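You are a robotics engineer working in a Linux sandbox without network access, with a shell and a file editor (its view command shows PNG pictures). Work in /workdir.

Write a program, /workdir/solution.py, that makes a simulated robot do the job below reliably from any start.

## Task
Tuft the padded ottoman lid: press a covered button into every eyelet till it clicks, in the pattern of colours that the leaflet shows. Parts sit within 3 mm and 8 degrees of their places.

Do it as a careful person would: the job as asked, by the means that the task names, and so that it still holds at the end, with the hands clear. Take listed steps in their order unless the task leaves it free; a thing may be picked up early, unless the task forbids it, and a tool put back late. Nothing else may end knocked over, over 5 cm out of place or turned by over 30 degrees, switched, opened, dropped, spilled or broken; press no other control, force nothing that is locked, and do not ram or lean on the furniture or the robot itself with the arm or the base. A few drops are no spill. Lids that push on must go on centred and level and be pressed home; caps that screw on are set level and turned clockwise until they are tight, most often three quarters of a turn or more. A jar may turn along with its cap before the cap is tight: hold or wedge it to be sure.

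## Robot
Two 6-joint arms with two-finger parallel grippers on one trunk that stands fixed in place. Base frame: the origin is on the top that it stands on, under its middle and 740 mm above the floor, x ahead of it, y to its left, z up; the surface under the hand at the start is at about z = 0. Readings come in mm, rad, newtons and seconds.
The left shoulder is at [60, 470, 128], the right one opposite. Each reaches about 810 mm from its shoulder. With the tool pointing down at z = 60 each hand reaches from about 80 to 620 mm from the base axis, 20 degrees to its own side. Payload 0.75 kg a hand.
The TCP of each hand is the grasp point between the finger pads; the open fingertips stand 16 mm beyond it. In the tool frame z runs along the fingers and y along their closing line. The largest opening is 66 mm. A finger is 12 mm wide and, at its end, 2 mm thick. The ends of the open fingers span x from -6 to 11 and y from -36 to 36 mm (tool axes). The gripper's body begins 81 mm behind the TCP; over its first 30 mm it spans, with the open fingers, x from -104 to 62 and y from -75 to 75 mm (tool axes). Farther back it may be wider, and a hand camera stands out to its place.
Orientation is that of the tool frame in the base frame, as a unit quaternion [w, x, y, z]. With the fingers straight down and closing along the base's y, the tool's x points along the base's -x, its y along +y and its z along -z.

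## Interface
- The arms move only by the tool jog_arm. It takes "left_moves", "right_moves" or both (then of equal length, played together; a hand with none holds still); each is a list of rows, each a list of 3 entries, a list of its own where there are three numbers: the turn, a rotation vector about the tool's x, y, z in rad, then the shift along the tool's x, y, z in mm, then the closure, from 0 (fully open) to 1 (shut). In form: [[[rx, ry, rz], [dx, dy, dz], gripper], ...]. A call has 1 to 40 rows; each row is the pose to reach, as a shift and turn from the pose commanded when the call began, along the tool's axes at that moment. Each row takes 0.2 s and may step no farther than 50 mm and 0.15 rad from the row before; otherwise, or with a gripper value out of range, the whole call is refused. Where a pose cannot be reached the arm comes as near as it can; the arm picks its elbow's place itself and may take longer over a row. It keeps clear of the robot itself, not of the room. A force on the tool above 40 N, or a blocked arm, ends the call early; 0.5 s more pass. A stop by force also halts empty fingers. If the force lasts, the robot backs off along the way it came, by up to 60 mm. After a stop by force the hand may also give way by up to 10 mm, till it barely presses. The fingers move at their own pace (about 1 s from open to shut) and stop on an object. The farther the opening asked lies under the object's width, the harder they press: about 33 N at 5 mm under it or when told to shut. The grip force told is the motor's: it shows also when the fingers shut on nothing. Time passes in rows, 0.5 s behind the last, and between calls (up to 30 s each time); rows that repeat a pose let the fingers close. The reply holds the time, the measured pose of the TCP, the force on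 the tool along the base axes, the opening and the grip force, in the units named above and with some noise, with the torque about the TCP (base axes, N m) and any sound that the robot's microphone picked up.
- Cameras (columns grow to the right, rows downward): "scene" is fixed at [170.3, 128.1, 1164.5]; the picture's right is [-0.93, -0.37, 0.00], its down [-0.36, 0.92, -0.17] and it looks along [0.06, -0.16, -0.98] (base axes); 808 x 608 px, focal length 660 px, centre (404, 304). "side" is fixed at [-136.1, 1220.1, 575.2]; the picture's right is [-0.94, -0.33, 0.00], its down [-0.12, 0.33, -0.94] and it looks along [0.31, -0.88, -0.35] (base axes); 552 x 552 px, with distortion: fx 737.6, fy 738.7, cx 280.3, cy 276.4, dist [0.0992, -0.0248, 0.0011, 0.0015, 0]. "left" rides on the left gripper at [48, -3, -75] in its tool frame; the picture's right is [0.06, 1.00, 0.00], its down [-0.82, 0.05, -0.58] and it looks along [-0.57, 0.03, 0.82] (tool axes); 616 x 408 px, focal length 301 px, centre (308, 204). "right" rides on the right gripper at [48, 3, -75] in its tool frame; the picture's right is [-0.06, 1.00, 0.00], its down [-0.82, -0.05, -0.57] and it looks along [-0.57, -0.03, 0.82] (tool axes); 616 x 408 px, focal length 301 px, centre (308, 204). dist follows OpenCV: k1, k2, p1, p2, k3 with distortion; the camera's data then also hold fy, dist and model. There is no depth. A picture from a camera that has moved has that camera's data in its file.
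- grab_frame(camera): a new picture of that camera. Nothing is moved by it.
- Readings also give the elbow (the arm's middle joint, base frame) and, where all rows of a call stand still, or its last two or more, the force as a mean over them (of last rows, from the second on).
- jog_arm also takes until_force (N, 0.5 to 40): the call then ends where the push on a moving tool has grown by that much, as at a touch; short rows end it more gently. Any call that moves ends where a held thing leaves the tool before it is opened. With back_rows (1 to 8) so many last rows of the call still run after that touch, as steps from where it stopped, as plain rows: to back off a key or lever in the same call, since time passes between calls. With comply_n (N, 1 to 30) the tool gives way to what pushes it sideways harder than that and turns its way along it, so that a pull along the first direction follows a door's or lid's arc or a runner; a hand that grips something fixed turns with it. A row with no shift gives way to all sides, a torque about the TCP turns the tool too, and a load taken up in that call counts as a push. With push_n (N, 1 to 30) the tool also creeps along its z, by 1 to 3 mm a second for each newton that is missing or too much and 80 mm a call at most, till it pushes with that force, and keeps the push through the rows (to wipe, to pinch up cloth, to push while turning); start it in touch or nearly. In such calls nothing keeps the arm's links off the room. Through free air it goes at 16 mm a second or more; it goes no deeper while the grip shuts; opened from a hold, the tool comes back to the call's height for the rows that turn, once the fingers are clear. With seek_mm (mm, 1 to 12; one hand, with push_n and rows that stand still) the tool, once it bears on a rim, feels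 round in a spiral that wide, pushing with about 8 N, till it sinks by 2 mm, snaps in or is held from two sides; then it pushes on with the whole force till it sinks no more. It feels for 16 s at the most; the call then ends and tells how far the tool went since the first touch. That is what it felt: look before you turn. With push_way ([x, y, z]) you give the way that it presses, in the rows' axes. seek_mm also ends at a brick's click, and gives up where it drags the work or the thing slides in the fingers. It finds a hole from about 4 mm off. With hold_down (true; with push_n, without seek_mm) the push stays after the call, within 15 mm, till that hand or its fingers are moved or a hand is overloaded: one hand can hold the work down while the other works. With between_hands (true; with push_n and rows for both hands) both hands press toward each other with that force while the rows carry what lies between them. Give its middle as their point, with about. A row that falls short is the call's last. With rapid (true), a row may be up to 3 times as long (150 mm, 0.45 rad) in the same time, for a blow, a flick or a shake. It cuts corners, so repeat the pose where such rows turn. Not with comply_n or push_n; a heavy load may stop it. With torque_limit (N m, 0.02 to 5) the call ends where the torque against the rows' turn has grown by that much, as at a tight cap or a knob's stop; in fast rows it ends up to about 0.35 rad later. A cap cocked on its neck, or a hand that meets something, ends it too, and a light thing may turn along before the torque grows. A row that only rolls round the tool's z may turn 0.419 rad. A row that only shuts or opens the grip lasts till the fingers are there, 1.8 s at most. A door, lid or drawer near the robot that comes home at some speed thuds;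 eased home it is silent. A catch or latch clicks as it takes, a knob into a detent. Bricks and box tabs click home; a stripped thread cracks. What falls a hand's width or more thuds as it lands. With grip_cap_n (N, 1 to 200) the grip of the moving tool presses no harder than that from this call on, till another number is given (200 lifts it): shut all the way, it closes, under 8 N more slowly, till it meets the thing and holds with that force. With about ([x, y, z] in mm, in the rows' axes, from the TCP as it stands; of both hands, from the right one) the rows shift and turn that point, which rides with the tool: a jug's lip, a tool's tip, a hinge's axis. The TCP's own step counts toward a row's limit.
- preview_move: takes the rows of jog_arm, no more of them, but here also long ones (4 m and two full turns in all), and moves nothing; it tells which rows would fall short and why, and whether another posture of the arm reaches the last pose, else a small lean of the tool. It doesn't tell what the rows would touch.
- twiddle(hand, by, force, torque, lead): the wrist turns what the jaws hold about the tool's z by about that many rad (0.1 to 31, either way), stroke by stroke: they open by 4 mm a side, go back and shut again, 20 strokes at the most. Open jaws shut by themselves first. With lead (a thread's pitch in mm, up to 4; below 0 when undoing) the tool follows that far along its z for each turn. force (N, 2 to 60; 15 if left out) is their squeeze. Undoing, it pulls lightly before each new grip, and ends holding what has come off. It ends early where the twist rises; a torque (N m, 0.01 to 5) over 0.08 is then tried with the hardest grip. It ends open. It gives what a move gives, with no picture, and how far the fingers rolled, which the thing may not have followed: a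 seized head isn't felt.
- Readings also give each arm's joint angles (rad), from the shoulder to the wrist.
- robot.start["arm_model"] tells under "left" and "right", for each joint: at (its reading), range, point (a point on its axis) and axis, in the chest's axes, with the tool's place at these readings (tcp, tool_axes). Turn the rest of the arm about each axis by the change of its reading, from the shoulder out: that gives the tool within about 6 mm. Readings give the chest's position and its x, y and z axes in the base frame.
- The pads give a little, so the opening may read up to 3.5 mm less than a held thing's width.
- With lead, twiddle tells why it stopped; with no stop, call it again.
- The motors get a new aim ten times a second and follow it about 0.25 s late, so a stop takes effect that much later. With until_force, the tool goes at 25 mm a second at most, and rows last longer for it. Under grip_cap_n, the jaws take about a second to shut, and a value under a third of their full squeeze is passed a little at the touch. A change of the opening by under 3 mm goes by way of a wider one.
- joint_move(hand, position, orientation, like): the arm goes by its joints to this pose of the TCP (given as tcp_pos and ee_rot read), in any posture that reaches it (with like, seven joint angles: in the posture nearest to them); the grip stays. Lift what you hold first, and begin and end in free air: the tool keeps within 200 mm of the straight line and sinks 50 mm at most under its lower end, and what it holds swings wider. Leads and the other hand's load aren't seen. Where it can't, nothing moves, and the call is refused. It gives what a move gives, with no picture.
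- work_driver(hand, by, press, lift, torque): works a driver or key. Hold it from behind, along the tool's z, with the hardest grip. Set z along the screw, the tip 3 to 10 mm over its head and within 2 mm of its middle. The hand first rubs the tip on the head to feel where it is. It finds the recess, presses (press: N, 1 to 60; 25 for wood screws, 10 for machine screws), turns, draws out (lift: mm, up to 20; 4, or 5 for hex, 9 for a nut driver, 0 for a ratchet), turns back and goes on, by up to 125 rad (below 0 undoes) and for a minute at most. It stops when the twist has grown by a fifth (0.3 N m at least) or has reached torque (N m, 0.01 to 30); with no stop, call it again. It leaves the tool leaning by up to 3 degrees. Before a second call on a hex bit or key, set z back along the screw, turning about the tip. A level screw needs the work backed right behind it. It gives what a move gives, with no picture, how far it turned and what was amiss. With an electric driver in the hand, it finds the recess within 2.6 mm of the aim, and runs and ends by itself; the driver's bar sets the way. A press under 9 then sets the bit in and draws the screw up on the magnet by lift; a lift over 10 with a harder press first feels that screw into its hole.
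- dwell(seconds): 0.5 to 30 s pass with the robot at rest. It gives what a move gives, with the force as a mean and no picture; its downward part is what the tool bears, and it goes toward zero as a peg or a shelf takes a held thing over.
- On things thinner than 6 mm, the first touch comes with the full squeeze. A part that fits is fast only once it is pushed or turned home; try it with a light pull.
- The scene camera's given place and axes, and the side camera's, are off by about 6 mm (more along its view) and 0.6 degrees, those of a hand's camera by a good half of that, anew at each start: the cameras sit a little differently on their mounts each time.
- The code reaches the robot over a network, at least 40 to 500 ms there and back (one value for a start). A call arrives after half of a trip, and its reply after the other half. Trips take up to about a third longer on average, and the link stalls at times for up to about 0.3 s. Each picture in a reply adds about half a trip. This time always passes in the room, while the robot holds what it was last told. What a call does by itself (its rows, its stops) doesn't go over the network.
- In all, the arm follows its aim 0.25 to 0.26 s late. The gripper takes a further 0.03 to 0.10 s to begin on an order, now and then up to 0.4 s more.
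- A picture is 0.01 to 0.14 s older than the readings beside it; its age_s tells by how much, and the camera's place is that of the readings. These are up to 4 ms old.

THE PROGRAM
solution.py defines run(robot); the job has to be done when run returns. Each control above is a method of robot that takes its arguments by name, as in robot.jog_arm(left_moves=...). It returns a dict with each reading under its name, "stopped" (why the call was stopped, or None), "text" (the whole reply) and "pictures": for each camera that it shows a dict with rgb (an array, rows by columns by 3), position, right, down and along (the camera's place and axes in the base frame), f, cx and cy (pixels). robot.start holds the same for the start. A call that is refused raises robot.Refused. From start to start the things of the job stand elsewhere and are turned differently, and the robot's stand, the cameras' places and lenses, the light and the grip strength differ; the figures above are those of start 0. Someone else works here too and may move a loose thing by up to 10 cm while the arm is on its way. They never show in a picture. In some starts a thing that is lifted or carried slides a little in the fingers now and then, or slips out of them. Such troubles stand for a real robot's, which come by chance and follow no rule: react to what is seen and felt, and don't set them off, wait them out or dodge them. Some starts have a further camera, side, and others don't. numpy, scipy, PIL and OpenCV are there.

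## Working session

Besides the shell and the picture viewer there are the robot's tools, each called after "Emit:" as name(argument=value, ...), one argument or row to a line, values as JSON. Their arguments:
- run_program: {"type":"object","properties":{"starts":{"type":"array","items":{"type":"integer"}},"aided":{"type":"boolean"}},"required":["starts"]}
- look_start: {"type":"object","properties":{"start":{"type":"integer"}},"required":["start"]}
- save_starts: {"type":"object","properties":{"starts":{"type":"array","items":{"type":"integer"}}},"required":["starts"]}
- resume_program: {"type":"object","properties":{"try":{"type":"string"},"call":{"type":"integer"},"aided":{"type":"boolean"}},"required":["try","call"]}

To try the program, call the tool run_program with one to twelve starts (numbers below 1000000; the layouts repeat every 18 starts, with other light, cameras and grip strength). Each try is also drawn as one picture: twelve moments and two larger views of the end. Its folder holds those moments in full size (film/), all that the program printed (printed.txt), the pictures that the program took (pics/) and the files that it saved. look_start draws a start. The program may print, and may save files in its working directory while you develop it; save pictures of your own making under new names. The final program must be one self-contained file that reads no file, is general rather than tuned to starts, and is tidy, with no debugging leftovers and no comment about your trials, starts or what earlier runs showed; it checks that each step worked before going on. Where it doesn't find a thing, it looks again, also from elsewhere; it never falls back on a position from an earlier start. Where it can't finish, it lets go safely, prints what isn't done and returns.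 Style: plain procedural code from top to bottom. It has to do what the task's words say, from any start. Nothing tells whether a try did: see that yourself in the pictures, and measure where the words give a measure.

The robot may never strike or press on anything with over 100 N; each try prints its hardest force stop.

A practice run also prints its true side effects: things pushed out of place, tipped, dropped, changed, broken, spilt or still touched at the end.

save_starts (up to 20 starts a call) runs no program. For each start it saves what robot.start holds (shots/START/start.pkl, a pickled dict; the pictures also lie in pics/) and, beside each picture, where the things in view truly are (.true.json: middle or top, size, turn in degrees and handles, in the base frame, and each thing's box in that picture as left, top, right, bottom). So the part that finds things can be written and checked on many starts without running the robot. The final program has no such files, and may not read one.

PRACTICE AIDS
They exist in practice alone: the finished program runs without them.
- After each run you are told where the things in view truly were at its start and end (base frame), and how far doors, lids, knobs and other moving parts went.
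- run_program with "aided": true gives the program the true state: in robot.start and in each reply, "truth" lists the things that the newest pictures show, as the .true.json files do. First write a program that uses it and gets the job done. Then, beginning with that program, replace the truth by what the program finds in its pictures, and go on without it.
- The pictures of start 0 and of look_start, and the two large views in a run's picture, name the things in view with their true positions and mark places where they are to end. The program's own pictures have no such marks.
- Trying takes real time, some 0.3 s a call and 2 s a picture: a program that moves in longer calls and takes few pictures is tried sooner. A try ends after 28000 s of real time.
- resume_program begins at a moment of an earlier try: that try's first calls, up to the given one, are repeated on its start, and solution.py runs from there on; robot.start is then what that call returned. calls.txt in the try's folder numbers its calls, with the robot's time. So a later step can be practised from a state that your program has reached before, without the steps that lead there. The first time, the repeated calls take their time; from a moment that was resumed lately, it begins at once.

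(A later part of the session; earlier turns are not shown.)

```bash
cd /workdir && cat dev/p2_scene.py dev/p3_calib.py
```

```text
# ---------------------------------------------------------------- the view from above

CELL = 2.0
MAP_X, MAP_Y = np.meshgrid(np.arange(720, 0, -CELL), np.arange(680, -680, -CELL), indexing="ij")
MAP_Z = 22.0


def sample(picture, pixels):
    """A one-channel picture's values at pixels (column, row)."""
    return map_coordinates(picture, [pixels[..., 1], pixels[..., 0]], order=1, mode="nearest")


def colours_at(picture, pixels):
    return np.stack([sample(picture[..., k], pixels) for k in range(3)], -1)


def map_points(z):
    return np.stack([MAP_X, MAP_Y, np.full(MAP_X.shape, z)], -1)


def map_cells(view, points):
    """The cells (column, row) of the map in which the scene camera shows the points."""
    flat = points + (view.place - points) * (MAP_Z - points[..., 2:]) / (view.place[2] - points[..., 2:])
    return np.stack([MAP_Y[0, 0] - flat[..., 1], MAP_X[0, 0] - flat[..., 0]], -1) / CELL


def map_point(view, cell, z):
    """The point at height z that a cell of the map shows."""
    flat = np.array([MAP_X[0, 0] - cell[1] * CELL, MAP_Y[0, 0] - cell[0] * CELL, MAP_Z])
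    return flat + (view.place - flat) * (z - MAP_Z) / (view.place[2] - MAP_Z)


def top_map(view):
    """The picture as a map of the table, in log colours, and which cells it covers."""
    pixels = project(view, map_points(MAP_Z)).astype(np.float32)
    rgb = cv2.remap(view.rgb, pixels, None, cv2.INTER_LINEAR, borderMode=cv2.BORDER_REPLICATE)
    covered = np.all((pixels > 1) & (pixels < np.array(view.rgb.shape[1::-1]) - 2), -1)
    return np.log(rgb + 4), covered


def blur(picture, sigma):
    return cv2.GaussianBlur(picture.astype(np.float32), (0, 0), sigma)


def tints(logs):
    """Redness, blueness and lightness of log colours."""
    return logs[..., 0] - logs[..., 1], logs[..., 2] - logs[..., 1], logs[..., 1]


def best_pose(view, picture, points, weights, middle, reach, step):
    """The pose of a thing at which the map's values at its points, weighted, are highest."""
    step = np.array([step, step, step / length(points[:, :2]).max()])
    for _ in range(4):
        x, y = grid(*(m + np.arange(-r, r + s / 2, s) for m, r, s in zip(middle[:2], reach, step)))
        shifts = np.stack([x, y, 0 * x], -1)[:, None]
        yaws = middle[2] + np.arange(-reach[2], reach[2] + step[2] / 2, step[2])
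        scores = np.array([sample(picture, map_cells(view, points @ rot_z(yaw).T + shifts)) @ weights
                           for yaw in yaws])
        i, j = np.unravel_index(scores.argmax(), scores.shape)
        middle, reach, step = np.array([x[j], y[j], yaws[i]]), step * 1.2, step * 0.4
    return middle, scores[i, j]


def spots(logs):
    """How much each cell differs from its surroundings, as eyelets and buttons do."""
    return length(blur(logs, 4.5 / CELL) - blur(logs, 13 / CELL))


def find_lid(view, logs):
    """The lid's pose, from its lattice of spots with plain cloth between them."""
    weights = np.r_[np.full(len(EYELETS), 1 / len(EYELETS)), np.full(len(CLOTH), -1 / len(CLOTH))]
    spot = spots(logs)
    pose, score = best_pose(view, np.tanh(spot / 0.35), np.vstack([EYELETS, CLOTH]), weights,
                            (360, 0, 0), (180, 240, 35 * DEG), 7.0)
    if score < 0.2:
        return None
    return best_pose(view, blur(spot, 1.0), EYELETS, np.ones(len(EYELETS)), pose, (8, 8, 2 * DEG), 2.0)[0]


def woodiness(logs):
    """About 0.11 on the bare table, in glare too, and near 0 on paper and cloth."""
    redness, blueness, _ = tints(logs)
    return redness + 0.45 * np.minimum(blueness, 0.15)


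def find_leaflet(view, logs, lid):
    """The middle of the leaflet's foot and its yaw, from its outline against the wood."""
    half = LEAFLET_WIDTH / 2
    outline = [(y, 0, 0, 1) for y in np.linspace(-half + 8, half - 8, 18)]
    outline += [(side * half, up, -side, 0) for side in (-1, 1) for up in np.linspace(8, 150, 9)]
    points = np.array([on_leaflet(y + dy * d, up + dup * d)
                       for y, up, dy, dup in outline for d in (5, -5)])
    paper = blur(np.clip((0.11 - woodiness(logs)) / 0.09, 0, 1), 2 / CELL)
    paper += 0.3 * blur(tints(logs)[2], 2 / CELL)
    pose, score = best_pose(view, paper, points, np.tile([1, -1], len(outline)) / len(outline),
                            (lid[0] + 230, 0, 0), (115, 240, 16 * DEG), 6.0)
    return pose if score > 0.2 else None


def on_leaflet(y, up):
    """A point of the leaflet's face, from the middle of its foot."""
    return np.array([up * np.sin(LEAFLET_LEAN), y, up * np.cos(LEAFLET_LEAN)])


def blobs(mask, least):
    """Outlines of a mask's patches that are at least so many mm thick."""
    size = int(least / CELL) | 1
    mask = cv2.morphologyEx(mask.astype(np.uint8), cv2.MORPH_OPEN, np.ones((size, size), np.uint8))
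    return cv2.findContours(mask, cv2.RETR_EXTERNAL, cv2.CHAIN_APPROX_NONE)[0]


def find_blocks(view, logs):
    """The poses of the blocks of pale wood."""
    _, blueness, light = tints(blur(logs, 0.7))
    lighter = light - np.median(light)
    pale = (lighter > 0.15) & (blueness < np.interp(lighter, (0.3, 0.6), (-0.12, -0.045)))
    blocks = []
    for outline in blobs(cv2.morphologyEx(pale.astype(np.uint8), cv2.MORPH_CLOSE, np.ones((3, 3))), 14):
        corners = np.array([map_point(view, c, BLOCK_SIZE[2] - 4)
                            for c in cv2.boxPoints(cv2.minAreaRect(outline))])
        long, short = sorted(np.diff(corners[:3], axis=0), key=length, reverse=True)
        if abs(length(long) - BLOCK_SIZE[0]) < 25 and abs(length(short) - BLOCK_SIZE[1]) < 25:
            blocks.append(np.r_[corners.mean(0)[:2], np.arctan2(long[1], long[0])])
    return blocks


def cover(view, points, grow):
    """The cells of the map that a convex thing with these corners hides."""
    mask = np.zeros(MAP_X.shape, np.uint8)
    hull = cv2.convexHull(np.round(map_cells(view, points)).astype(np.int32))
    cv2.fillConvexPoly(mask, hull, 1)
    cv2.polylines(mask, [hull], True, 1, max(1, int(2 * grow / CELL)))
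    return mask > 0


def box_corners(pose, size):
    return placed(np.array(list(itertools.product((-0.5, 0.5), (-0.5, 0.5), (0, 1)))) * size, pose)


def robot_cover(job, view):
    hidden = cover(view, np.array([(0, 0, 0), (0, 0, 60.0)]), 56)
    for arm in job.arms:
        foot, elbow = arm.shoulder * [1, 1, 0], true_pose(arm, arm.q)[2]
        hidden |= cover(view, foot[None], 102) | cover(view, np.array([foot, arm.shoulder]), 70)
        hidden |= cover(view, np.array([arm.shoulder, elbow]), 55)
        hidden |= cover(view, np.vstack([arm_spheres(arm, arm.q, arm.gap)[0], elbow]), 45)
    return hidden


def find_clutter(view, logs, unknown, lid):
    """Boxes (pose, size) round whatever else stands about; big things count as tall."""
    logs = blur(logs, 1.5)
    redness, blueness, _ = tints(logs)
    other = ((woodiness(logs) < 0.05) & (blueness < 0.09)) | (redness < -0.2) | (blueness < -0.25)
    joined = cv2.morphologyEx((other & unknown).astype(np.uint8), cv2.MORPH_CLOSE, np.ones((9, 9)))
    boxes = []
    for outline in blobs(joined, 14):
        x, y, w, h = cv2.boundingRect(outline)
        size = np.array([h * CELL, w * CELL, 25.0])
        middle = map_point(view, (x + w / 2, y + h / 2), 8.0)
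        if size.max() > 55:
            behind = np.array([0, 100.0, 0])
            middle, size = middle + np.sign(middle[1] - lid[1]) * behind / 2, size + behind + [0, 0, 245]
        boxes.append(((*middle[:2], 0.0), size))
    return boxes


def colour_marks(logs, surroundings):
    """For each colour of button, a measure that is about 1 higher on it than round it."""
    redness, blueness, light = tints(logs)
    neutral = np.clip(1 - np.maximum(redness - 0.02, -0.1 - redness) / 0.08, 0, 1) \
        * np.clip(1 - np.maximum(-blueness, blueness - 0.15) / 0.08, 0, 1)
    return {"red": np.clip((redness - 0.1) / 0.45, 0, 1.2) * (blueness > -0.25),
            "blue": np.clip((blueness - 0.05) / 0.3, 0, 1.2) * (redness > -0.45),
            "white": np.maximum(neutral * (0.5 + 1.5 * (light - blur(light, surroundings))), 0)}


def round_about(picture, radius, count, share):
    """For each cell, a quantile of the values on a circle round it."""
    turns = np.arange(count) * 2 * np.pi / count
    steps = np.round(np.c_[np.cos(turns), np.sin(turns)] * radius / CELL).astype(int)
    return np.sort([np.roll(picture, step, (0, 1)) for step in steps], 0)[int(share * count)]


def find_buttons(job, view, marks, open_ground):
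    """Whatever looks like a button, the likeliest first."""
    found = []
    supports = [box(job.lid, PADDING_SIZE)] + [box(pose, BLOCK_SIZE) for pose in job.blocks], []
    for colour, mark in marks.items():
        mark = blur(mark, 0.8)
        around = round_about(mark, 18, 16, 0.7)
        score = blur(round_about(mark, 6, 8, 0.3) - around, 1.2) * open_ground
        peaks = (score > 0.2) & (score == cv2.dilate(score, np.ones((9, 9))))
        for row, column in np.argwhere(peaks):
            ray = [map_point(view, (column, row), z) for z in (57.0, 28.0, 22.0)]
            under = [room_at(point - 12 * UP, supports) < 0 for point in ray[:2]]
            found.append(SimpleNamespace(colour=colour, score=score[row, column], axis=-UP,
                                         centre=ray[(under + [True]).index(True)]))
    found.sort(key=lambda b: -b.score)
    return [b for k, b in enumerate(found)
            if all(length(b.centre - other.centre) > 17 for other in found[:k])]


def times_near(places, button):
    return sum(length((place - button.centre)[:2]) < 15 for place in places)


def likeliest(job, buttons):
    """As many of the likeliest buttons of each colour as are still to be used."""
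    seats = placed(EYELETS, job.lid)[job.seated]
    for button in buttons:
        button.score *= 0.55 ** times_near(job.empty_places, button) * (not times_near(seats, button))
    buttons = sorted((b for b in buttons if b.score > 0.2), key=lambda b: -b.score)
    if job.pattern is None:
        return buttons[:len(EYELETS)]
    return [b for k, b in enumerate(buttons)
            if sum(other.colour == b.colour for other in buttons[:k]) < len(free_eyelets(job, b.colour))]


def free_eyelets(job, colour):
    return [k for k, wanted in enumerate(job.pattern) if wanted == colour and not job.seated[k]]


def survey(job):
    """Finds lid, leaflet, blocks, buttons and clutter in a new picture from above."""
    view = take_picture(job, "scene")
    if job.scene is not None:
        view.place, view.axes = job.scene
    logs, covered = top_map(view)
    lid = find_lid(view, logs)
    if lid is None:
        return None
    logs -= np.median(logs[cover(view, box_corners(lid, (150, 340, 45)), 0)], 0)
    leaflet = find_leaflet(view, logs, lid)
    if leaflet is None:
        return None
    if job.lid is None or length(placed(EYELETS, lid) - placed(EYELETS, job.lid)).max() > 10:
        job.lid = lid
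    job.leaflet, job.blocks = leaflet, find_blocks(view, logs)

    face = np.array([on_leaflet(side * LEAFLET_WIDTH / 2, up) for side in (-1, 1) for up in (0, 330)])
    face = placed(face, leaflet)
    ground = covered & ~robot_cover(job, view) & ~cover(view, face, 0)
    unknown = ground & ~cover(view, np.vstack([face, face * [1, 1, 0]]), 25)
    for pose, size in [(lid, LID_SIZE)] + [(pose, BLOCK_SIZE) for pose in job.blocks]:
        unknown &= ~cover(view, box_corners(pose, size), 8)
    job.loose = []
    rim = cover(view, box_corners(lid, LID_SIZE - np.array([0, 0, 20])), 1) \
        & ~cover(view, box_corners(lid, (200, 390, 50))[1::2], 0)
    marks = colour_marks(logs, 20 / CELL)
    marks["white"] *= ~rim
    buttons = find_buttons(job, view, marks, ground & (np.abs(MAP_Y) < 620) & (MAP_X < 690))
    for button in buttons:
        unknown &= ~cover(view, button.centre[None], 20 * (button.score > 0.45))
    job.clutter = find_clutter(view, logs, unknown, lid)
    tall = [box(pose, size) for pose, size in job.clutter if size[2] > 50], []
    job.loose = likeliest(job, [b for b in buttons if room_at(b.centre, tall) > 5])
    return view


def true_scene_camera(job, view, seen_lid):
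    """Corrects the scene camera's pose so that it shows the eyelets where the hands do."""
    spot = spots(top_map(view)[0])
    rows, columns = grid(np.arange(-4, 5), np.arange(-4, 5))
    pixels = []
    for cell in map_cells(view, placed(EYELETS, seen_lid)):
        near = cell + np.c_[columns, rows]
        weights = np.maximum(sample(spot, near) - 0.5 * sample(spot, near).max(), 0)
        pixels.append(project(view, map_point(view, weights @ near / weights.sum(), EYELET_Z)))
    true = resected(view, placed(EYELETS, job.lid), pixels, (5, 5, 10), 0.008)
    job.scene = true.place, true.axes


# ---------------------------------------------------------------- calibrating on the eyelets

def goldness(rgb):
    return ((rgb[..., 0] + rgb[..., 1]) / 2 - rgb[..., 2]) / (rgb.max(-1) + 15)


def find_rings(view):
    """The middles of the whole, free eyelet rings in a hand's picture; they are gold or glare."""
    rgb = blur(view.rgb, 0.7)
    cloth = cv2.medianBlur(rgb.astype(np.uint8), 91).astype(np.float32)
    lighter = np.log((rgb.mean(-1) + 4) / (cloth.mean(-1) + 4))
    brass = goldness(rgb) - goldness(cloth) + 0.75 * np.maximum(lighter, 0)
    height, width = brass.shape
    found = []
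    for level in (0.24, 0.18, 0.31, 0.13):
        mask = (brass > level).astype(np.uint8)
        for outline in cv2.findContours(mask, cv2.RETR_EXTERNAL, cv2.CHAIN_APPROX_NONE)[0]:
            x, y, w, h = cv2.boundingRect(outline)
            if len(outline) < 24 or min(x, y, width - x - w, height - y - h) < 1:
                continue
            rim = at_height(view, outline[:, 0].astype(float), EYELET_Z)[:, :2]
            middle = np.array(cv2.fitEllipse(rim.astype(np.float32))[0])
            radii = length(rim - middle)
            pixel = project(view, np.r_[middle, EYELET_Z])
            if (abs(radii.mean() / EYELET_RADIUS - 1) < 0.25 and radii.std() < 0.07 * EYELET_RADIUS
                    and all(length(pixel - other) > 5 for other in found)):
                found.append(pixel)
    return np.array(found).reshape(-1, 2)


def match_rings(view, pixels, lid, within):
    """Which eyelets the rings are, allowing a common shift: (eyelets, pixels, shift)."""
    offsets = (at_height(view, pixels, EYELET_Z)[:, None] - placed(EYELETS, lid))[..., :2]
    best, best_score = (np.zeros(0, int), pixels[:0], np.zeros(2)), -np.inf
    for shift in offsets[length(offsets) < within]:
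        misses = length(offsets - shift)
        near = misses.min(1) < 0.15 * within + 4
        score = near.sum() - length(shift) / within
        if score > best_score:
            which = misses.argmin(1)[near]
            best, best_score = (which, pixels[near], offsets[near, which].mean(0)), score
    return best


def on_hand(arm, view, errors):
    """The hand's camera in the tool frame."""
    place, axes = mount(arm, errors)
    return SimpleNamespace(f=view.f, middle=view.middle, place=place, axes=axes)


def find_finger_corners(arm, views):
    """The pixels of the open fingers' tips, which are dark and stay put while the rest moves."""
    grey = np.median([view.rgb.mean(-1) for view in views], 0)
    window = np.stack(np.meshgrid(*[np.arange(-24, 24, 0.25)] * 2), -1)
    seen = []
    for side, expected in zip((-1, 1), project(on_hand(arm, views[0], arm.errors), FINGER_CORNERS)):
        patch = sample(grey, expected + window)
        dark = patch <= np.mean(np.percentile(patch, (5, 70)))
        parts, stats = cv2.connectedComponentsWithStats(dark.astype(np.uint8))[1:3]
        finger = window[parts == 1 + stats[1:, cv2.CC_STAT_AREA].argmax()]
        seen.append(expected + finger[np.argmin(finger @ [side, 1.0])] - [side * 0.6, 0.6])
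    return np.array(seen)


def cloth_tint(views, lid):
    """The colour cast of the lid's grey cloth in these views."""
    logs = []
    for view in views:
        pixels = project(view, placed(CLOTH, lid))
        pixels = pixels[np.all((pixels > 5) & (pixels < view.middle * [1.95, 0.65]), 1)]
        logs += list(np.log(colours_at(blur(view.rgb, 2), pixels) + 4))
    return np.median(logs - np.mean(logs, 1, keepdims=True), 0)


def adjust(job, rings, fingers, lid_guess):
    """Fits both arms' errors and the lid's pose to all sightings; gives the rms in px."""
    spread = np.r_[[0.035] * 6, [0.02] * 6, 2, 2, 3, [0.006] * 3, [3.5] * 3]
    spread = np.r_[spread, spread, 15, 15, 0.03]
    prior = np.r_[np.zeros(42), lid_guess]

    def misses(x):
        left, right, lid = np.split(prior + x * spread, [21, 42])
        errors, eyelets = {"left": left, "right": right}, placed(EYELETS, lid)
        return np.concatenate(
            [project(hand_camera(arm, view, errors[arm.name]), eyelets[which]) - pixels
             for arm, view, which, pixels in rings]
            + [(project(on_hand(arm, view, errors[arm.name]), FINGER_CORNERS) - pixels) / 3
               for arm, view, pixels in fingers]).ravel()

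    x = (np.r_[job.arms[0].errors, job.arms[1].errors, job.lid] - prior) / spread
    x = least_squares(lambda x: np.r_[misses(x) / 3, x], x, max_nfev=6).x
    x = least_squares(lambda x: np.r_[2 * np.arcsinh(misses(x)), x], x, max_nfev=12).x
    job.arms[0].errors, job.arms[1].errors, job.lid = np.split(prior + x * spread, [21, 42])
    return np.sqrt(np.mean(np.minimum(misses(x) ** 2, 25)))


# Where on the lid to look (toward the arm's own side), from how far, heading and lean.
LID_VIEWS = [((-20, 100), 175, 0, -5), ((-20, 90), 250, 55, 5), ((0, 0), 260, 25, 35),
             ((-30, 120), 240, 0, -25), ((-10, 60), 250, -60, 15), ((20, 110), 220, -105, -10),
             ((30, -40), 210, -15, 30)]


def calibrate(job):
    """Looks at the eyelets with both hands, to learn where the hands truly are."""
    rings, fingers, lid_guess = [], [], job.lid
    for arm in job.arms:
        views = []
        for (x, y), distance, heading, lean in LID_VIEWS:
            target = placed(np.array([x, -arm.sign * y, EYELET_Z]), job.lid)
            options = viewpoints(job, arm, target, distance, 18 * DEG)
            view = view_from(job, arm, options,
                             np.abs(options.heading + arm.sign * heading * DEG) / (10 * DEG)
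                             + np.abs(options.lean - lean * DEG) / (5 * DEG))
            if view is None:
                continue
            which, pixels, _ = match_rings(view, find_rings(view), job.lid, 35)
            if len(which) >= 2:
                views.append(view)
                rings.append((arm, view, which, pixels))
                adjust(job, rings, fingers, lid_guess)
        if len(views) < 4:
            return False
        fingers.append((arm, views[0], find_finger_corners(arm, views)))
        arm.tint = cloth_tint([hand_camera(arm, view) for view in views], job.lid)
    return adjust(job, rings, fingers, lid_guess) < 1.5
```

```bash
cd /workdir && cat dev/p5_button.py dev/p6_plan.py
```

```text
# ---------------------------------------------------------------- a button in a hand's picture

# Profiles of head and stem: (distance along the axis, radius).
HEAD = np.array([(UNDERSIDE, 12.0), (4.4, 13.15), (-3.8, 12.95), (-6.0, 9.9), (-8.0, 3.0)])
STEM = np.array([(UNDERSIDE, STEM_RADIUS), (STEM_TIP - 1.3, STEM_RADIUS), (STEM_TIP, 1.8)])
WAYS = np.stack([f(np.arange(0, 360, 6) * DEG) for f in (np.cos, np.sin)], -1)
# The tilts at which a button comes to rest: on its stem, on stem and rim, on its rim, on its dome.
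ON_STEM, PROPPED, ON_RIM, ON_DOME = 0.0, 59 * DEG, 97 * DEG, 165 * DEG


def lying_axes():
    """Axes that a loose button may have, and a handicap for those that need a prop."""
    tilts = [(ON_STEM, 0), (PROPPED, 0), (ON_RIM, 0), (ON_DOME, 0)]
    tilts += [(tilt * DEG, 0.1) for tilt in (44, 77, 116, 134, 150)]
    found = [(tilted(tilt, yaw), handicap) for tilt, handicap in tilts
             for yaw in np.linspace(0, 2 * np.pi, 1 + int(26 * np.sin(tilt)), endpoint=False)]
    return [axis for axis, _ in found], np.array([handicap for _, handicap in found])


def surface(centre, axis, profile):
    circle = WAYS[::2] @ frame(axis).T[:2]
    return (centre + profile[:, :1, None] * axis + profile[:, 1:, None] * circle).reshape(-1, 3)


def resting_height(axis):
    """How high a button's centre is when it just touches the table."""
    return -surface(np.zeros(3), axis, np.vstack([HEAD, STEM]))[:, 2].min()


def beyond(pixels, shape):
    """How far pixels lie outside the convex hull of the pixels `shape`."""
    return (pixels @ WAYS.T - (shape @ WAYS.T).max(0)).max(-1)


def rim_of(shape, spacing):
    """Evenly spaced points on a convex hull, and their outward normals."""
    hull = cv2.convexHull(shape.astype(np.float32))[:, 0].astype(float)
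    sides = np.roll(hull, -1, 0) - hull
    ends = np.cumsum(length(sides))
    along = np.arange(0, ends[-1], spacing)
    k = np.searchsorted(ends, along)
    points = hull[k] + sides[k] - unit(sides[k]) * (ends[k] - along)[:, None]
    return points, unit(sides[k]) @ [[0, -1], [1, 0]]


def outlines(view, centre, axis, spacing):
    """The visible outline, as (points, normals), of the head and of the stem."""
    head, stem = (project(view, surface(centre, axis, profile)) for profile in (HEAD, STEM))
    (head_rim, head_normals), (stem_rim, stem_normals) = rim_of(head, spacing), rim_of(stem, spacing)
    if axis @ (view.place - centre) < UNDERSIDE:
        free, shown = np.full(len(head_rim), True), beyond(stem_rim, head) > 1
    else:
        free, shown = beyond(head_rim, stem) > 1, np.full(len(stem_rim), True)
    return (head_rim[free], head_normals[free]), (stem_rim[shown], stem_normals[shown])


def cropped(view, point, radius):
    """The part of a view round a point; the picture's border is repeated where it ends."""
    corner = np.round(project(view, point)) - radius
    rgb = cv2.warpAffine(view.rgb, np.c_[np.eye(2), -corner], (2 * radius, 2 * radius),
                         borderMode=cv2.BORDER_REPLICATE)
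    return SimpleNamespace(**{**vars(view), "rgb": rgb, "middle": view.middle - corner})


def cues(view, colour, scale):
    """How much each pixel looks like a head of that colour, and like brass."""
    logs = np.log(blur(view.rgb, 0.6) + 4) - view.tint
    head = colour_marks(logs, 18 * scale)[colour]
    return np.clip(head, 0, 1), np.clip((goldness(np.exp(logs)) - 0.2) / 0.2, 0, 1)


def rough_pose(view, looks, centre, axes, handicaps, reach, scale):
    """The best match of a button's outline among these axes and shifts of up to `reach` mm."""
    soft = blur(view.rgb, 0.5 * scale)
    dy, dx = np.gradient(soft, axis=(0, 1)) / (soft.mean(-1, keepdims=True) + 25) * scale
    edges = np.stack([dx * dx, 2 * dx * dy, dy * dy], -1).sum(-2)
    edges /= edges[..., :1] + edges[..., 2:] + 0.01
    head_look, brass_look = blur(looks[0], 0.5 * scale), blur(looks[1], 0.4 * scale)
    shifts = np.round(np.stack(grid(*[np.arange(-reach, reach + 0.1)] * 2), -1) * scale).astype(int)

    def at(picture, points):
        cells = (np.round(points).astype(int) @ [1, len(soft)])[:, None] + shifts @ [1, len(soft)]
        return np.take(picture.reshape(len(soft) ** 2, *picture.shape[2:]), cells, 0, mode="clip")

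    def on_edge(points, normals):
        x, y = normals.T
        return np.einsum("psk,pk->s", at(edges, points), np.c_[x * x, x * y, y * y])

    def step(look, points, normals):
        return (at(look, points - 1.3 * scale * normals) - at(look, points + 1.5 * scale * normals)).sum(0)

    scores = []
    for axis, handicap in zip(axes, handicaps):
        head, stem = outlines(view, centre, axis, 2.5 * scale)
        inner = (head[0][::3] + head[0].mean(0)) / 2
        scores.append((on_edge(*head) + step(head_look, *head)) / len(head[0])
                      + 0.5 * at(head_look, inner).mean(0) - handicap
                      + (step(brass_look, *stem) + 0.3 * on_edge(*stem) - 0.4 * len(stem[0])) / 18)
    k, j = np.unravel_index(np.argmax(scores), np.shape(scores))
    sight = rays(view, project(view, centre) + shifts[j])
    return view.place + sight * length(centre - view.place), axes[k]


def edge_points(view, look, points, normals, reach):
    """Along each normal that has one within reach, the edge at which the look ends."""
    offsets = np.arange(-reach - 2, reach + 2.1, 0.5)
    lines = points[:, None] + normals[:, None] * offsets[:, None]
    colours, offsets = colours_at(view.rgb, lines), offsets[2:-2]
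    change = length(colours[:, 4:] - colours[:, :-4])
    fading = sample(look, lines[:, :-4]) - sample(look, lines[:, 4:])
    strength = np.tanh(change / (colours[:, 2:-2].mean(-1) + 25) / 0.5) + fading
    peak = np.argmax(strength * np.exp(-0.4 * (offsets / reach) ** 2), 1)
    near = change * (np.abs(np.arange(len(offsets)) - peak[:, None]) <= 3)
    weights = np.maximum(near - 0.6 * near.max(1, keepdims=True), 0) + 1e-9
    found = points + normals * (weights @ offsets / weights.sum(1))[:, None]
    return found[strength[np.arange(len(peak)), peak] > 0.2]


def fit_button(view, guess, axes, handicaps, reach, doubt):
    """The button within `reach` mm of the guess and near one of the axes, or None.

    `doubt` tells by how many mm its distance and by how many rad its axis may be off.
    """
    scale = view.f / max((guess.centre - view.place) @ view.axes[:, 2], 50)
    view = cropped(view, guess.centre, int((reach + 32) * scale))
    looks = cues(view, guess.colour, scale)
    centre, axis = rough_pose(view, looks, guess.centre, axes, handicaps, reach, scale)
    sight = frame(unit(centre - view.place))

    def pose(x):
        return centre + sight @ (x[:3] * [3, 3, doubt[0]]), unit(axis + frame(axis)[:, :2] @ x[3:] * doubt[1])

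    def misses(x, edges):
        return [beyond(points, project(view, surface(*pose(x), profile))) / scale
                for points, profile in zip(edges, (HEAD, STEM))]

    def softened(x, edges):
        miss = np.concatenate(misses(x, edges)) / 0.3
        return np.r_[np.sign(miss) * np.sqrt(np.log1p(miss ** 2)), x]

    x = np.zeros(5)
    for within in (1.8, 1.2, 0.8):
        parts = outlines(view, *pose(x), 1.2 * scale)
        edges = [edge_points(view, look, *part, within * scale) for look, part in zip(looks, parts)]
        x = least_squares(softened, x, args=(edges,), max_nfev=10).x
    head = parts[0][0]
    share = np.sum(np.abs(misses(x, edges)[0]) < 0.35) / len(head)
    logs = np.log(np.median(colours_at(view.rgb, (head + head.mean(0)) / 2), 0) + 4) - view.tint
    debug(view=view, edges=edges, share=share, logs=logs, pose=pose(x), rough=(centre, axis), guess=vars(guess).copy())
    if share < 0.5 or colour_of(logs) != guess.colour:
        return None
    return SimpleNamespace(colour=guess.colour, centre=pose(x)[0], axis=pose(x)[1])


# ---------------------------------------------------------------- planning

# A hold is a button's pose in the tool frame. Its slant is the angle from the fingers to the
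# stem, toward the camera: the tool leans by as much over the eyelet, and from about 15 degrees
# on the camera sees the stem's tip.
SLANTS = np.arange(-172.5, 180.1, 7.5) * DEG
ROLLS = rot_z(np.arange(0, 360, 15) * DEG)
# Grips: how far along the fingers the head lies, their opening, and a handicap.
GRIPS = [(12.0, 46.0, 0.0), (12.0, 35.0, 1.0), (14.5, 46.0, 1.5), (14.5, 35.0, 2.5)]
APPROACH, HOVER, INSERTED = 40.0, 17.0, 9.0
DETOUR = 14.0


def slanted_hold(slant, depth):
    return SimpleNamespace(centre=np.array([1.0, 0.0, depth]), axis=tilted(np.pi - slant, 0.0))


def postures(arm, hold, centre, axis):
    """For every roll about its axis, the joint angles that bring a held button to a pose."""
    axes = frame(axis) @ ROLLS @ np.swapaxes(frame(hold.axis), -1, -2)[..., None, :, :]
    return joints_for(arm, centre - axes @ hold.centre, axes)


def working_cost(arm, q, things, gap, least, ample):
    """The cost of postures that must be come down to, with the fingers closing about level."""
    axes = true_pose(arm, q)[1]
    lean, skew = angle(axes[..., 2], -UP), np.abs(axes[..., 2, 1])
    cost = (lean / (45 * DEG)) ** 4 + (skew / 0.3) ** 2 + 0.3 * strain(shifted(arm, q, APPROACH * UP))
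    fit = (lean < 58 * DEG) & (skew < 0.52) & np.isfinite(cost)
    cost[~fit] = np.inf
    cost[fit] += pose_cost(arm, q[fit], things, gap, least, ample)
    return cost


def over_eyelet(job, arm, hold, eyelet):
    """Postures that bring the stem's tip to the mouth of an eyelet, and their cost."""
    q = postures(arm, hold, placed(EYELETS[eyelet], job.lid) + STEM_TIP * UP, -UP)
    return q, working_cost(arm, q, obstacles(job), 40.0, 3.0, 7.0)


def eyelet_costs(job, arm, eyelet):
    """For each slant of the hold, what it costs this arm to fill the eyelet."""
    cost = np.interp(SLANTS / DEG, (-16, 8, 15, 22, 30, 46), (7, 5, 2, 0, 0, 1), np.inf, np.inf)
    fit = np.isfinite(cost)
    cost[fit] += over_eyelet(job, arm, slanted_hold(SLANTS[fit], GRIPS[0][0]), eyelet)[1].min(1)
    return cost


def plan_goal(job, button):
    """The free eyelets of the button's colour, with what taking each costs the other buttons."""
    eyelets = free_eyelets(job, button.colour)
    costs = np.array([[eyelet_costs(job, arm, k) for k in eyelets] for arm in job.arms])
    others = np.zeros((0, len(eyelets)))
    for other in job.loose:
        if other.colour == button.colour and other is not button:
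            far = np.array([length(other.centre - arm.shoulder) / 600 for arm in job.arms])
            others = np.vstack([others, np.minimum((costs.min(2) + far[:, None] ** 16).min(0), DETOUR)])
    rests = [np.delete(others, k, 1) for k in range(len(eyelets))]
    extra = np.array([rest[linear_sum_assignment(rest)].sum() for rest in rests])
    extra = 0.7 * (extra - extra.min())
    direct = {arm.name: (cost + extra[:, None]).min(0) for arm, cost in zip(job.arms, costs)}
    return SimpleNamespace(eyelets=eyelets, extra=extra, direct=direct)


def plan_grasp(job, button, goal, arms, grips=GRIPS, least=1.0):
    """The best grasp of a button, counting what is left to do after it; None if there is none."""
    things, plans = obstacles(job, button), []
    for arm, (depth, gap, handicap) in itertools.product(arms, grips):
        q = postures(arm, slanted_hold(SLANTS, depth), button.centre, button.axis)
        onward = np.minimum(goal.direct[arm.name], DETOUR + np.abs(SLANTS - 20 * DEG) / (12 * DEG))
        cost = working_cost(arm, q, things, gap, least, 7.0) + onward[:, None] + handicap
        for name, place, tried in job.tried_grasps:
            if name == arm.name and times_near([place], button):
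                cost += 3.0 * (length(q - tried) < 0.4)
        k, roll = np.unravel_index(cost.argmin(), cost.shape)
        plans.append(SimpleNamespace(cost=cost[k, roll], arm=arm, q=q[k, roll], gap=gap,
                                     hold=slanted_hold(SLANTS[k], depth),
                                     direct=goal.direct[arm.name][k] == onward[k]))
    best = min(plans, key=lambda plan: plan.cost)
    return best if np.isfinite(best.cost) else None


def free_spots(job, arms):
    """A few places on the open table that these arms reach well."""
    x, y = grid(np.arange(90, 600, 12), np.arange(-420, 421, 12))
    points = np.c_[x, y, np.full(x.shape, 10.0)]
    room = room_at(points, obstacles(job))
    cost = np.where(room < 35, np.inf, np.clip((90 - room) / 30, 0, 2) ** 2)
    for arm in arms:
        cost += (np.maximum(np.abs(length(points - arm.shoulder) - 410) - 70, 0) / 60) ** 2
    spots = []
    while len(spots) < 6 and np.isfinite(cost.min()):
        spots.append((points[cost.argmin()] * [1, 1, 0], cost.min()))
        cost[length(points - spots[-1][0]) < 60] = np.inf
    return spots


def plan_lay_down(job, arm, goal):
    """The posture at which to let the held button go so that the next grasp is the best."""
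    taker = min(job.arms, key=lambda a: goal.direct[a.name].min() + 4.0 * (a is not arm))
    things, best, best_cost = obstacles(job), None, np.inf
    for rest, tilts, at_least in ((PROPPED, (56, 68), 0), (ON_RIM, (86, 102), DETOUR),
                                  (ON_DOME, (155, 175), DETOUR + 6)):
        for (spot, spot_cost), yaw in itertools.product(free_spots(job, (arm, taker)),
                                                        np.arange(0, 360, 22.5) * DEG):
            axes = tilted(np.array(tilts) * DEG, yaw)
            q = np.vstack([postures(arm, arm.held, spot + resting_height(a) * UP, a) for a in axes])
            cost = working_cost(arm, q, things, 44.0, 0.0, 3.0) + 0.5 * spot_cost
            cost += np.repeat(np.abs(np.array(tilts) - rest / DEG) / 10, len(ROLLS))
            if cost.min() + at_least >= best_cost:
                continue
            axis = tilted(rest, yaw)
            lying = SimpleNamespace(centre=spot + resting_height(axis) * UP, axis=axis)
            onward = plan_grasp(job, lying, goal, [taker], GRIPS[:1])
            if onward and cost.min() + onward.cost < best_cost:
                best, best_cost = q[cost.argmin()], cost.min() + onward.cost
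                debug(lying=lying, cost=best_cost, onward=onward)
    return best
```

```bash
cd /workdir && cat dev/p7_job.py dev/harness.py
```

```text
# ---------------------------------------------------------------- handling a button

def in_world(arm, hold):
    tcp, axes, _ = true_pose(arm, arm.q)
    return tcp + axes @ hold.centre, axes @ hold.axis


def still_held(arm):
    """Whether something keeps the shut fingers apart; if not, the button is written off."""
    if arm.gap < 2.5:
        arm.held = None
    return arm.held is not None


def inspect(job, arm, button):
    """Looks at a button from above to learn its pose; tells whether it is there."""
    tries = times_near(job.empty_places + job.hard_places, button)
    aslant = tilted(25 * DEG, bearing(arm, button.centre) + 0.9 * tries)
    for distance, sight in ((175, -UP), (200, aslant))[::-1 if tries % 2 else 1]:
        options = viewpoints(job, arm, button.centre, distance)
        view = view_from(job, arm, options, angle(options.sight, sight) / (8 * DEG)
                         + np.abs(options.heading) / (60 * DEG))
        found = view and fit_button(view, button, *lying_axes(), 14, (8.0, 3 * DEG))
        if found:
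            button.centre, button.axis = found.centre, found.axis
            if abs(found.centre[2] - resting_height(found.axis)) < 5 and angle(found.axis, -UP) > 30 * DEG:
                button.centre[2] = resting_height(found.axis)
            return True
    return False


def pick(job, button, grasp):
    """Takes the button by its head and lifts it; tells whether it is in the hand."""
    arm, q = grasp.arm, grasp.q
    closing = true_pose(arm, q)[1][:, 1]
    way = unit(UP - closing * closing[2])
    if not travel(job, arm, shifted(arm, q, APPROACH * way), grasp.gap):
        return False
    found = fit_button(hand_picture(job, arm), button, [button.axis], [0], 9, (3.0, 3 * DEG))
    if found is None:
        return False
    q = shifted(arm, q, found.centre - button.centre)
    sense = line_up(job, arm, shifted(arm, q, 20 * way), q, 1.0)
    if sense is not None and descend(job, arm, q, 4.0, 12, sense) < 3.5:
        set_gap(job, arm, 0.0)
        if 19 < arm.gap < 29:
            arm.held = SimpleNamespace(colour=button.colour, **vars(grasp.hold))
            job.loose = [b for b in job.loose if b is not button]
        else:
            set_gap(job, arm, grasp.gap)
    rise(job, arm, APPROACH, way)
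    return still_held(arm)


def measure_hold(arm, view):
    """Updates the hold from a picture of the hand; tells whether the button was found in it."""
    tcp, axes, _ = true_pose(arm, view.q)
    slant = np.arctan2(arm.held.axis[0], arm.held.axis[2])
    changes = np.arange(-60, 61, 5) * DEG
    guess = SimpleNamespace(colour=arm.held.colour, centre=tcp + axes @ arm.held.centre)
    found = fit_button(view, guess, slanted_hold(slant + changes, 0).axis @ axes.T,
                       0.3 * np.minimum(np.abs(changes), 0.5), 8, (1.5, 3 * DEG))
    if found:
        arm.held.centre, arm.held.axis = (found.centre - tcp) @ axes, found.axis @ axes
    return found is not None


def upright_at(arm, tip):
    """The posture nearest to the present one that stands the held button with its tip there."""
    axes = true_pose(arm, arm.q)[1]
    axes = Rotation.align_vectors(-UP, axes @ arm.held.axis)[0].as_matrix() @ axes
    return joints_for(arm, tip + STEM_TIP * UP - axes @ arm.held.centre, axes)


def find_mouth(job, view, eyelet):
    """Where the hand's picture shows a free eyelet, judged by all the rings in it; or None."""
    which, pixels, _ = match_rings(view, find_rings(view), job.lid, 12)
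    debug(which=which, pixels=pixels, eyelet=eyelet)
    if eyelet not in which:
        return None
    eyelets = placed(EYELETS, job.lid)
    true = resected(view, eyelets[which], pixels, (5, 5, 2), 0.005)
    return view.place + rays(view, pixels[which == eyelet][0]) * length(eyelets[eyelet] - true.place)


def hover(job, arm, goal):
    """Carries the button to above the best eyelet; gives (eyelet, its mouth) or None."""
    dislike = np.outer(goal.extra, np.ones(len(ROLLS)))
    for _ in range(5):
        options = [over_eyelet(job, arm, arm.held, k) for k in goal.eyelets]
        costs = dislike + [cost + 0.3 * length(q - arm.q) for q, cost in options]
        k, roll = np.unravel_index(costs.argmin(), costs.shape)
        if not np.isfinite(costs[k, roll]):
            return None
        eyelet = goal.eyelets[k]
        arrived = travel(job, arm, shifted(arm, options[k][0][roll], HOVER * UP))
        if not (still_held(arm) and arrived):
            return None
        view = hand_picture(job, arm)
        if not measure_hold(arm, view):
            return None
        centre, axis = in_world(arm, arm.held)
        above = placed(EYELETS[eyelet], job.lid) + HOVER * UP
        if angle(axis, -UP) > 10 * DEG or length(centre + STEM_TIP * axis - above) > 8:
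            continue
        mouth = find_mouth(job, view, eyelet)
        if mouth is not None:
            return eyelet, mouth
        dislike[k, roll] += 3.0
        look_round(job)
    return None


def insert(job, arm, goal):
    """Sets the held button's stem into an eyelet and lets go; gives (eyelet, mouth) or None."""
    for nudge in (0.0, 2.0, -2.0):
        target = hover(job, arm, goal)
        if target is None:
            return None
        tcp, axes, _ = true_pose(arm, arm.q)
        ahead = unit((target[1] - tcp - axes @ CAMERA_PLACE[arm.name]) * [1, 1, 0])
        q = upright_at(arm, target[1] + nudge * ahead)
        sense = line_up(job, arm, shifted(arm, q, 6 * UP), q, 0.5)
        if sense is None:
            return None
        left = descend(job, arm, shifted(arm, q, -INSERTED * UP), 2.5, 12, sense)
        if still_held(arm) and left < 3.5:
            let_go(job, arm, 28.0)
            return target
        rise(job, arm, HOVER + INSERTED - left)
        if not still_held(arm):
            return None
    return None


def let_go(job, arm, height):
    set_gap(job, arm, 40.0)
    arm.held = None
    rise(job, arm, height)


def press(job, arm, mouth, colour):
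    """Presses the button that stands in an eyelet with the shut fingers; tells whether it clicked."""
    guess = SimpleNamespace(colour=colour, centre=mouth + (UNDERSIDE + PROUD) * UP)
    found = fit_button(hand_picture(job, arm), guess, [-UP], [0], 7, (3.0, 3 * DEG))
    if found is None or length((found.centre - mouth)[:2]) > 7:
        return job.clicked
    set_gap(job, arm, 0.0)
    axes = true_pose(arm, arm.q)[1]
    lowest = np.array([2 - 6 * np.clip(axes[2, 0] / 0.1, -1, 1), 0.0, 15.5])
    q = joints_for(arm, guess.centre - HEAD[-1, 0] * UP - axes @ lowest, axes)
    sense = line_up(job, arm, shifted(arm, q, 9 * UP), q, 2.0)
    for depth, force in ((9, 16), (15, 20), (21, 20)):
        if not job.clicked and sense is not None:
            descend(job, arm, shifted(arm, q, -depth * UP), 2.5, force, sense)
    rise(job, arm, APPROACH)
    return job.clicked


def press_again(job, button, eyelet):
    """Goes to a button that already stands in its eyelet and presses it."""
    options = [(arm, *over_eyelet(job, arm, slanted_hold(20 * DEG, 12.0), eyelet)) for arm in job.arms]
    arm, q, cost = min(options, key=lambda option: option[2].min())
    if not np.isfinite(cost.min()) or not travel(job, arm, shifted(arm, q[cost.argmin()], 20 * UP), 40.0):
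        return False
    return press(job, arm, placed(EYELETS[eyelet], job.lid), button.colour)


def lay_down(job, arm, goal, came_from):
    """Lays the held button on the table, the better to be taken again."""
    for q in (plan_lay_down(job, arm, goal), came_from):
        if q is not None and still_held(arm) and travel(job, arm, shifted(arm, q, 30 * UP)):
            break
    if still_held(arm):
        measure_hold(arm, hand_picture(job, arm))
        centre, axis = in_world(arm, arm.held)
        descend(job, arm, shifted(arm, arm.q, (resting_height(axis) - centre[2]) * UP), 3.0, 12)
    let_go(job, arm, APPROACH)


def work_on(job, button):
    """One turn with a button: it is pressed into an eyelet, or laid down for a better grasp."""
    job.clicked, goal = False, plan_goal(job, button)
    grasp = plan_grasp(job, button, goal, job.arms, GRIPS[:2])
    arm = grasp.arm if grasp else min(job.arms, key=lambda a: length(button.centre - a.shoulder))
    if not inspect(job, arm, button):
        job.empty_places.append(button.centre)
        return
    job.hard_places.append(button.centre)
    for eyelet in goal.eyelets:
        if length((button.centre - placed(EYELETS[eyelet], job.lid))[:2]) < 7 and button.axis[2] < -0.95:
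            job.loose = [b for b in job.loose if b is not button]
            job.seated[eyelet] = press_again(job, button, eyelet)
            return
    grasp = plan_grasp(job, button, goal, job.arms) or plan_grasp(job, button, goal, job.arms, least=-3.0)
    debug(button=vars(button).copy(), grasp=grasp, goal=goal)
    if grasp is None:
        return
    job.tried_grasps.append((grasp.arm.name, button.centre, grasp.q))
    if not pick(job, button, grasp):
        return
    target = insert(job, grasp.arm, goal) if grasp.direct else None
    if target:
        job.seated[target[0]] = press(job, grasp.arm, target[1], button.colour)
    elif grasp.arm.held:
        lay_down(job, grasp.arm, goal, grasp.q)


# ---------------------------------------------------------------- the job

# Places on an arm's own side of the table that its camera looks at for a missing button.
SEARCH_PLACES = [(360, 110), (170, 90), (170, 300), (360, 340), (540, 290), (270, 520), (470, 500)]


def look_round(job):
    """Parks both hands and surveys the table, more than once if need be."""
    for _ in range(3):
        for arm in job.arms:
            park(job, arm)
        view = survey(job)
        if view:
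            return view
    return None


def next_button(job, colour):
    """The button of this colour with the fewest setbacks and neighbours, or None."""
    def rank(button):
        crowding = sum(length(button.centre - other.centre) < 45 for other in job.loose)
        return times_near(job.hard_places, button) // 2, crowding, -button.score

    return min((b for b in job.loose if b.colour == colour), key=rank, default=None)


def search(job, colour):
    """Looks over the table with the hands for a button that the scene camera misses."""
    for arm, (x, y) in itertools.product(job.arms, SEARCH_PLACES):
        place = np.array([x, -arm.sign * y, MAP_Z])
        options = viewpoints(job, arm, place, 290, 12 * DEG)
        view = view_from(job, arm, options, angle(options.sight, -UP) / (10 * DEG))
        if view is None:
            continue
        logs, covered = top_map(view)
        marks = {colour: colour_marks(logs - view.tint, 20 / CELL)[colour]}
        near = covered & (length(map_points(MAP_Z) - place) < 170)
        for button in likeliest(job, find_buttons(job, view, marks, near))[:1]:
            if button.score > 0.35:
                job.loose.append(button)
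                return button
    return None


def tuft(job, colour):
    """Fills the free eyelets of one colour, as far as a fair number of turns allows."""
    for _ in range(3 * len(free_eyelets(job, colour)) + 3):
        if not free_eyelets(job, colour) or look_round(job) is None:
            return
        button = next_button(job, colour) or search(job, colour)
        if button is None:
            return
        work_on(job, button)


def colours_on_lid(job, view):
    """The colour of the button that the scene picture shows on each eyelet, or None."""
    logs = np.log(blur(view.rgb, 1.2) + 4)
    cloth = np.median(colours_at(logs, project(view, placed(CLOTH, job.lid))), 0)
    heads = placed(EYELETS, job.lid) + (UNDERSIDE - HEAD[-1, 0]) * UP
    return [colour_of(colour) if colour[1] > 0.15 or length(colour - colour[1]) > 0.28 else None
            for colour in colours_at(logs, project(view, heads)) - cloth]


def do_job(job):
    """Gives what is not done, or None."""
    view = look_round(job)
    if view is None:
        return "the lid and its leaflet were not found"
    seen_lid = job.lid
    if not calibrate(job):
        return "the hands' cameras did not find the eyelets"
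    true_scene_camera(job, view, seen_lid)
    look_round(job)
    job.pattern = read_pattern(job)
    if job.pattern is None:
        return "the leaflet could not be read"
    debug(job=job)

    # The leaflet goes colour by colour, from the fewest buttons to the most.
    for colour in 2 * sorted(sorted(set(job.pattern)), key=job.pattern.count):
        tuft(job, colour)

    view = look_round(job)
    if view is None:
        return "the lid could not be checked"
    amiss = [f"{wanted} at eyelet {k + 1}" for k, (wanted, seen) in
             enumerate(zip(job.pattern, colours_on_lid(job, view))) if seen != wanted or not job.seated[k]]
    return "no button is pressed home for " + ", ".join(amiss) if amiss else None


def run(robot):
    job = SimpleNamespace(
        robot=robot, arms=[new_arm("left"), new_arm("right")], scene=None, lid=None, pattern=None,
        loose=[], seated=np.zeros(len(EYELETS), bool), clicked=False,
        empty_places=[], hard_places=[], tried_grasps=[])
    take_readings(job, robot.start)
    for arm in job.arms:
        arm.aim = read_pose(robot.start, arm)
    try:
        trouble = do_job(job)
    except robot.Refused as refusal:
        trouble = f"a move was refused ({refusal})"
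    print(f"Not done: {trouble}." if trouble else "Done: every button has clicked into its eyelet.")


# ================================================================ dev harness
import pickle, time, traceback, sys, copy
np.set_printoptions(precision=1, suppress=True, linewidth=170)
LOG = []; SPY = []; TEXT = []
def pack(rgb): return cv2.imencode('.png', np.asarray(rgb).astype(np.uint8)[..., ::-1])[1].tobytes()
def plain(x):
    if isinstance(x, SimpleNamespace): return SimpleNamespace(**{k: (v.astype(np.uint8) if k == 'rgb' else plain(v)) for k, v in vars(x).items() if k != 'robot'})
    if isinstance(x, (list, tuple)): return [plain(v) for v in x]
    return copy.deepcopy(x)
def note(tag, **kw):
    LOG.append(('note', dict(tag=tag, n=SPY[0].n, t=SPY[0].t, **{k: plain(v) for k, v in kw.items()})))
def debug(**kw):
    f = sys._getframe(1); note(f.f_code.co_name, caller=f.f_back.f_code.co_name, **kw)
def say(*a): TEXT.append('%4d %4.0f ' % (SPY[0].n, SPY[0].t) + ' '.join(str(x) for x in a))
class Spy:
    def __init__(self, robot):
        self.r = robot; self.start = robot.start; self.Refused = robot.Refused; self.truth = {}; self.t = 0; self.n = 0; SPY.append(self)
        self.keep('start', {}, robot.start)
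    def keep(self, name, kw, r):
        d = {k: v for k, v in r.items() if k != 'pictures'}
        d['kw'] = kw; d['n'] = self.n
        d['pictures'] = {c: {**{k: v for k, v in p.items() if k != 'rgb'}, 'png': pack(p['rgb'])} for c, p in (r.get('pictures') or {}).items()}
        self.t = r.get('time_s', self.t)
        LOG.append((name, d))
        if name in ('jog_arm', 'joint_move'):
            odd = [l for l in r['text'].split('\n') if not l.startswith(('left_', 'right_', 'time_s', 'chest', 'left joints', 'right joints', 'heard: snap', 'stops so far'))]
            if odd: say('   !!', sys._getframe(4).f_code.co_name, sys._getframe(5).f_code.co_name, ' | '.join(odd)[:150])
    def __getattr__(self, name):
        def f(**kw):
            r = getattr(self.r, name)(**kw); self.n += 1; self.keep(name, kw, r); return r
        return f
_move = move
def move(job, arm, stops, *a, **kw):
    q0 = arm.q; c0 = inverse(arm, *arm.aim); trim = arm.trim
    r = _move(job, arm, stops, *a, **kw)
    note('move', arm=arm.name, q0=q0, c0=c0, stops=np.array(stops), cmd=inverse(arm, *arm.aim), q=arm.q, stopped=not r, kw=kw, trim=trim, caller=sys._getframe(1).f_code.co_name)
    return r
_hand_picture = hand_picture
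def hand_picture(job, arm):
    v = _hand_picture(job, arm)
    note('view', arm=arm.name, index=len(LOG) - 1, errors=arm.errors, lid=np.array(job.lid), caller=sys._getframe(1).f_code.co_name, held=arm.held, **{k: x for k, x in vars(v).items() if k != 'rgb'})
    return v
def traced(name, show):
    f = globals()[name]
    def g(*a, **k):
        t = time.process_time(); r = f(*a, **k)
        s = show(r, *a)
        if s is not None: say(name, s)
        return r
    globals()[name] = g
def tilt_of(b): return '%s %s t%.0f y%.0f' % (b.colour, b.centre, angle(b.axis, -UP) / DEG, np.arctan2(b.axis[1], b.axis[0]) / DEG)
def slant_of(h): return h and '%s s%.0f y%.2f' % (h.centre, np.arctan2(h.axis[0], h.axis[2]) / DEG, h.axis[1])
traced('inspect', lambda r, job, arm, b: '%s %s %s' % (r, arm.name, tilt_of(b)))
traced('pick', lambda r, job, b, g: '%s %s %s gap %.0f cost %.1f direct %s -> %.1f' % (r, g.arm.name, slant_of(g.hold), g.gap, g.cost, g.direct, g.arm.gap))
traced('measure_hold', lambda r, arm, v: '%s %s' % (r, slant_of(arm.held)))
traced('hover', lambda r, job, arm, goal: r and '%d %s' % (r[0], r[1] - placed(EYELETS[r[0]], job.lid)) or 'None')
traced('descend', lambda r, job, arm, q, *a: '%.1f %s' % (r, (true_pose(arm, arm.q)[0] - true_pose(arm, q)[0])[:2]))
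traced('press', lambda r, *a: str(r))
traced('search', lambda r, *a: str(r and r.centre))
traced('line_up', lambda r, job, arm, start, *a: '%s %s' % (r is not None, forward(arm, arm.q)[0] - forward(arm, start)[0]))
traced('find_mouth', lambda r, *a: None if r is not None else 'None')
traced('travel', lambda r, *a: None if r else 'False')
traced('plan_lay_down', lambda r, *a: str(r is not None))
traced('read_pattern', lambda r, *a: str(r and ''.join(c[0] for c in r)))
traced('calibrate', lambda r, job: '%s %s' % (r, job.lid * [1, 1, 1 / DEG]))
_survey = survey
def survey(job):
    r = _survey(job); note('survey', job=job, ok=r is not None); return r
_work_on = work_on
def work_on(job, button):
    say('---- work_on', button.colour, button.centre, 'score %.2f' % button.score, 'loose', len(job.loose), 'seated', job.seated.sum())
    return _work_on(job, button)
_run = run
def run(robot):
    spy = Spy(robot); t = time.time()
    try: _run(spy)
    except Exception: traceback.print_exc()
    pickle.dump(LOG, open('log.pkl', 'wb'))
    open('trace.txt', 'w').write('\n'.join(TEXT) + '\n')
    print('t %.0f real %.0f turns %d fails' % (spy.t, time.time() - t, sum('work_on' in l[:25] for l in TEXT)), [l[:40] for l in TEXT if 'False' in l[:32] or 'None' in l[:32]][:12])
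```

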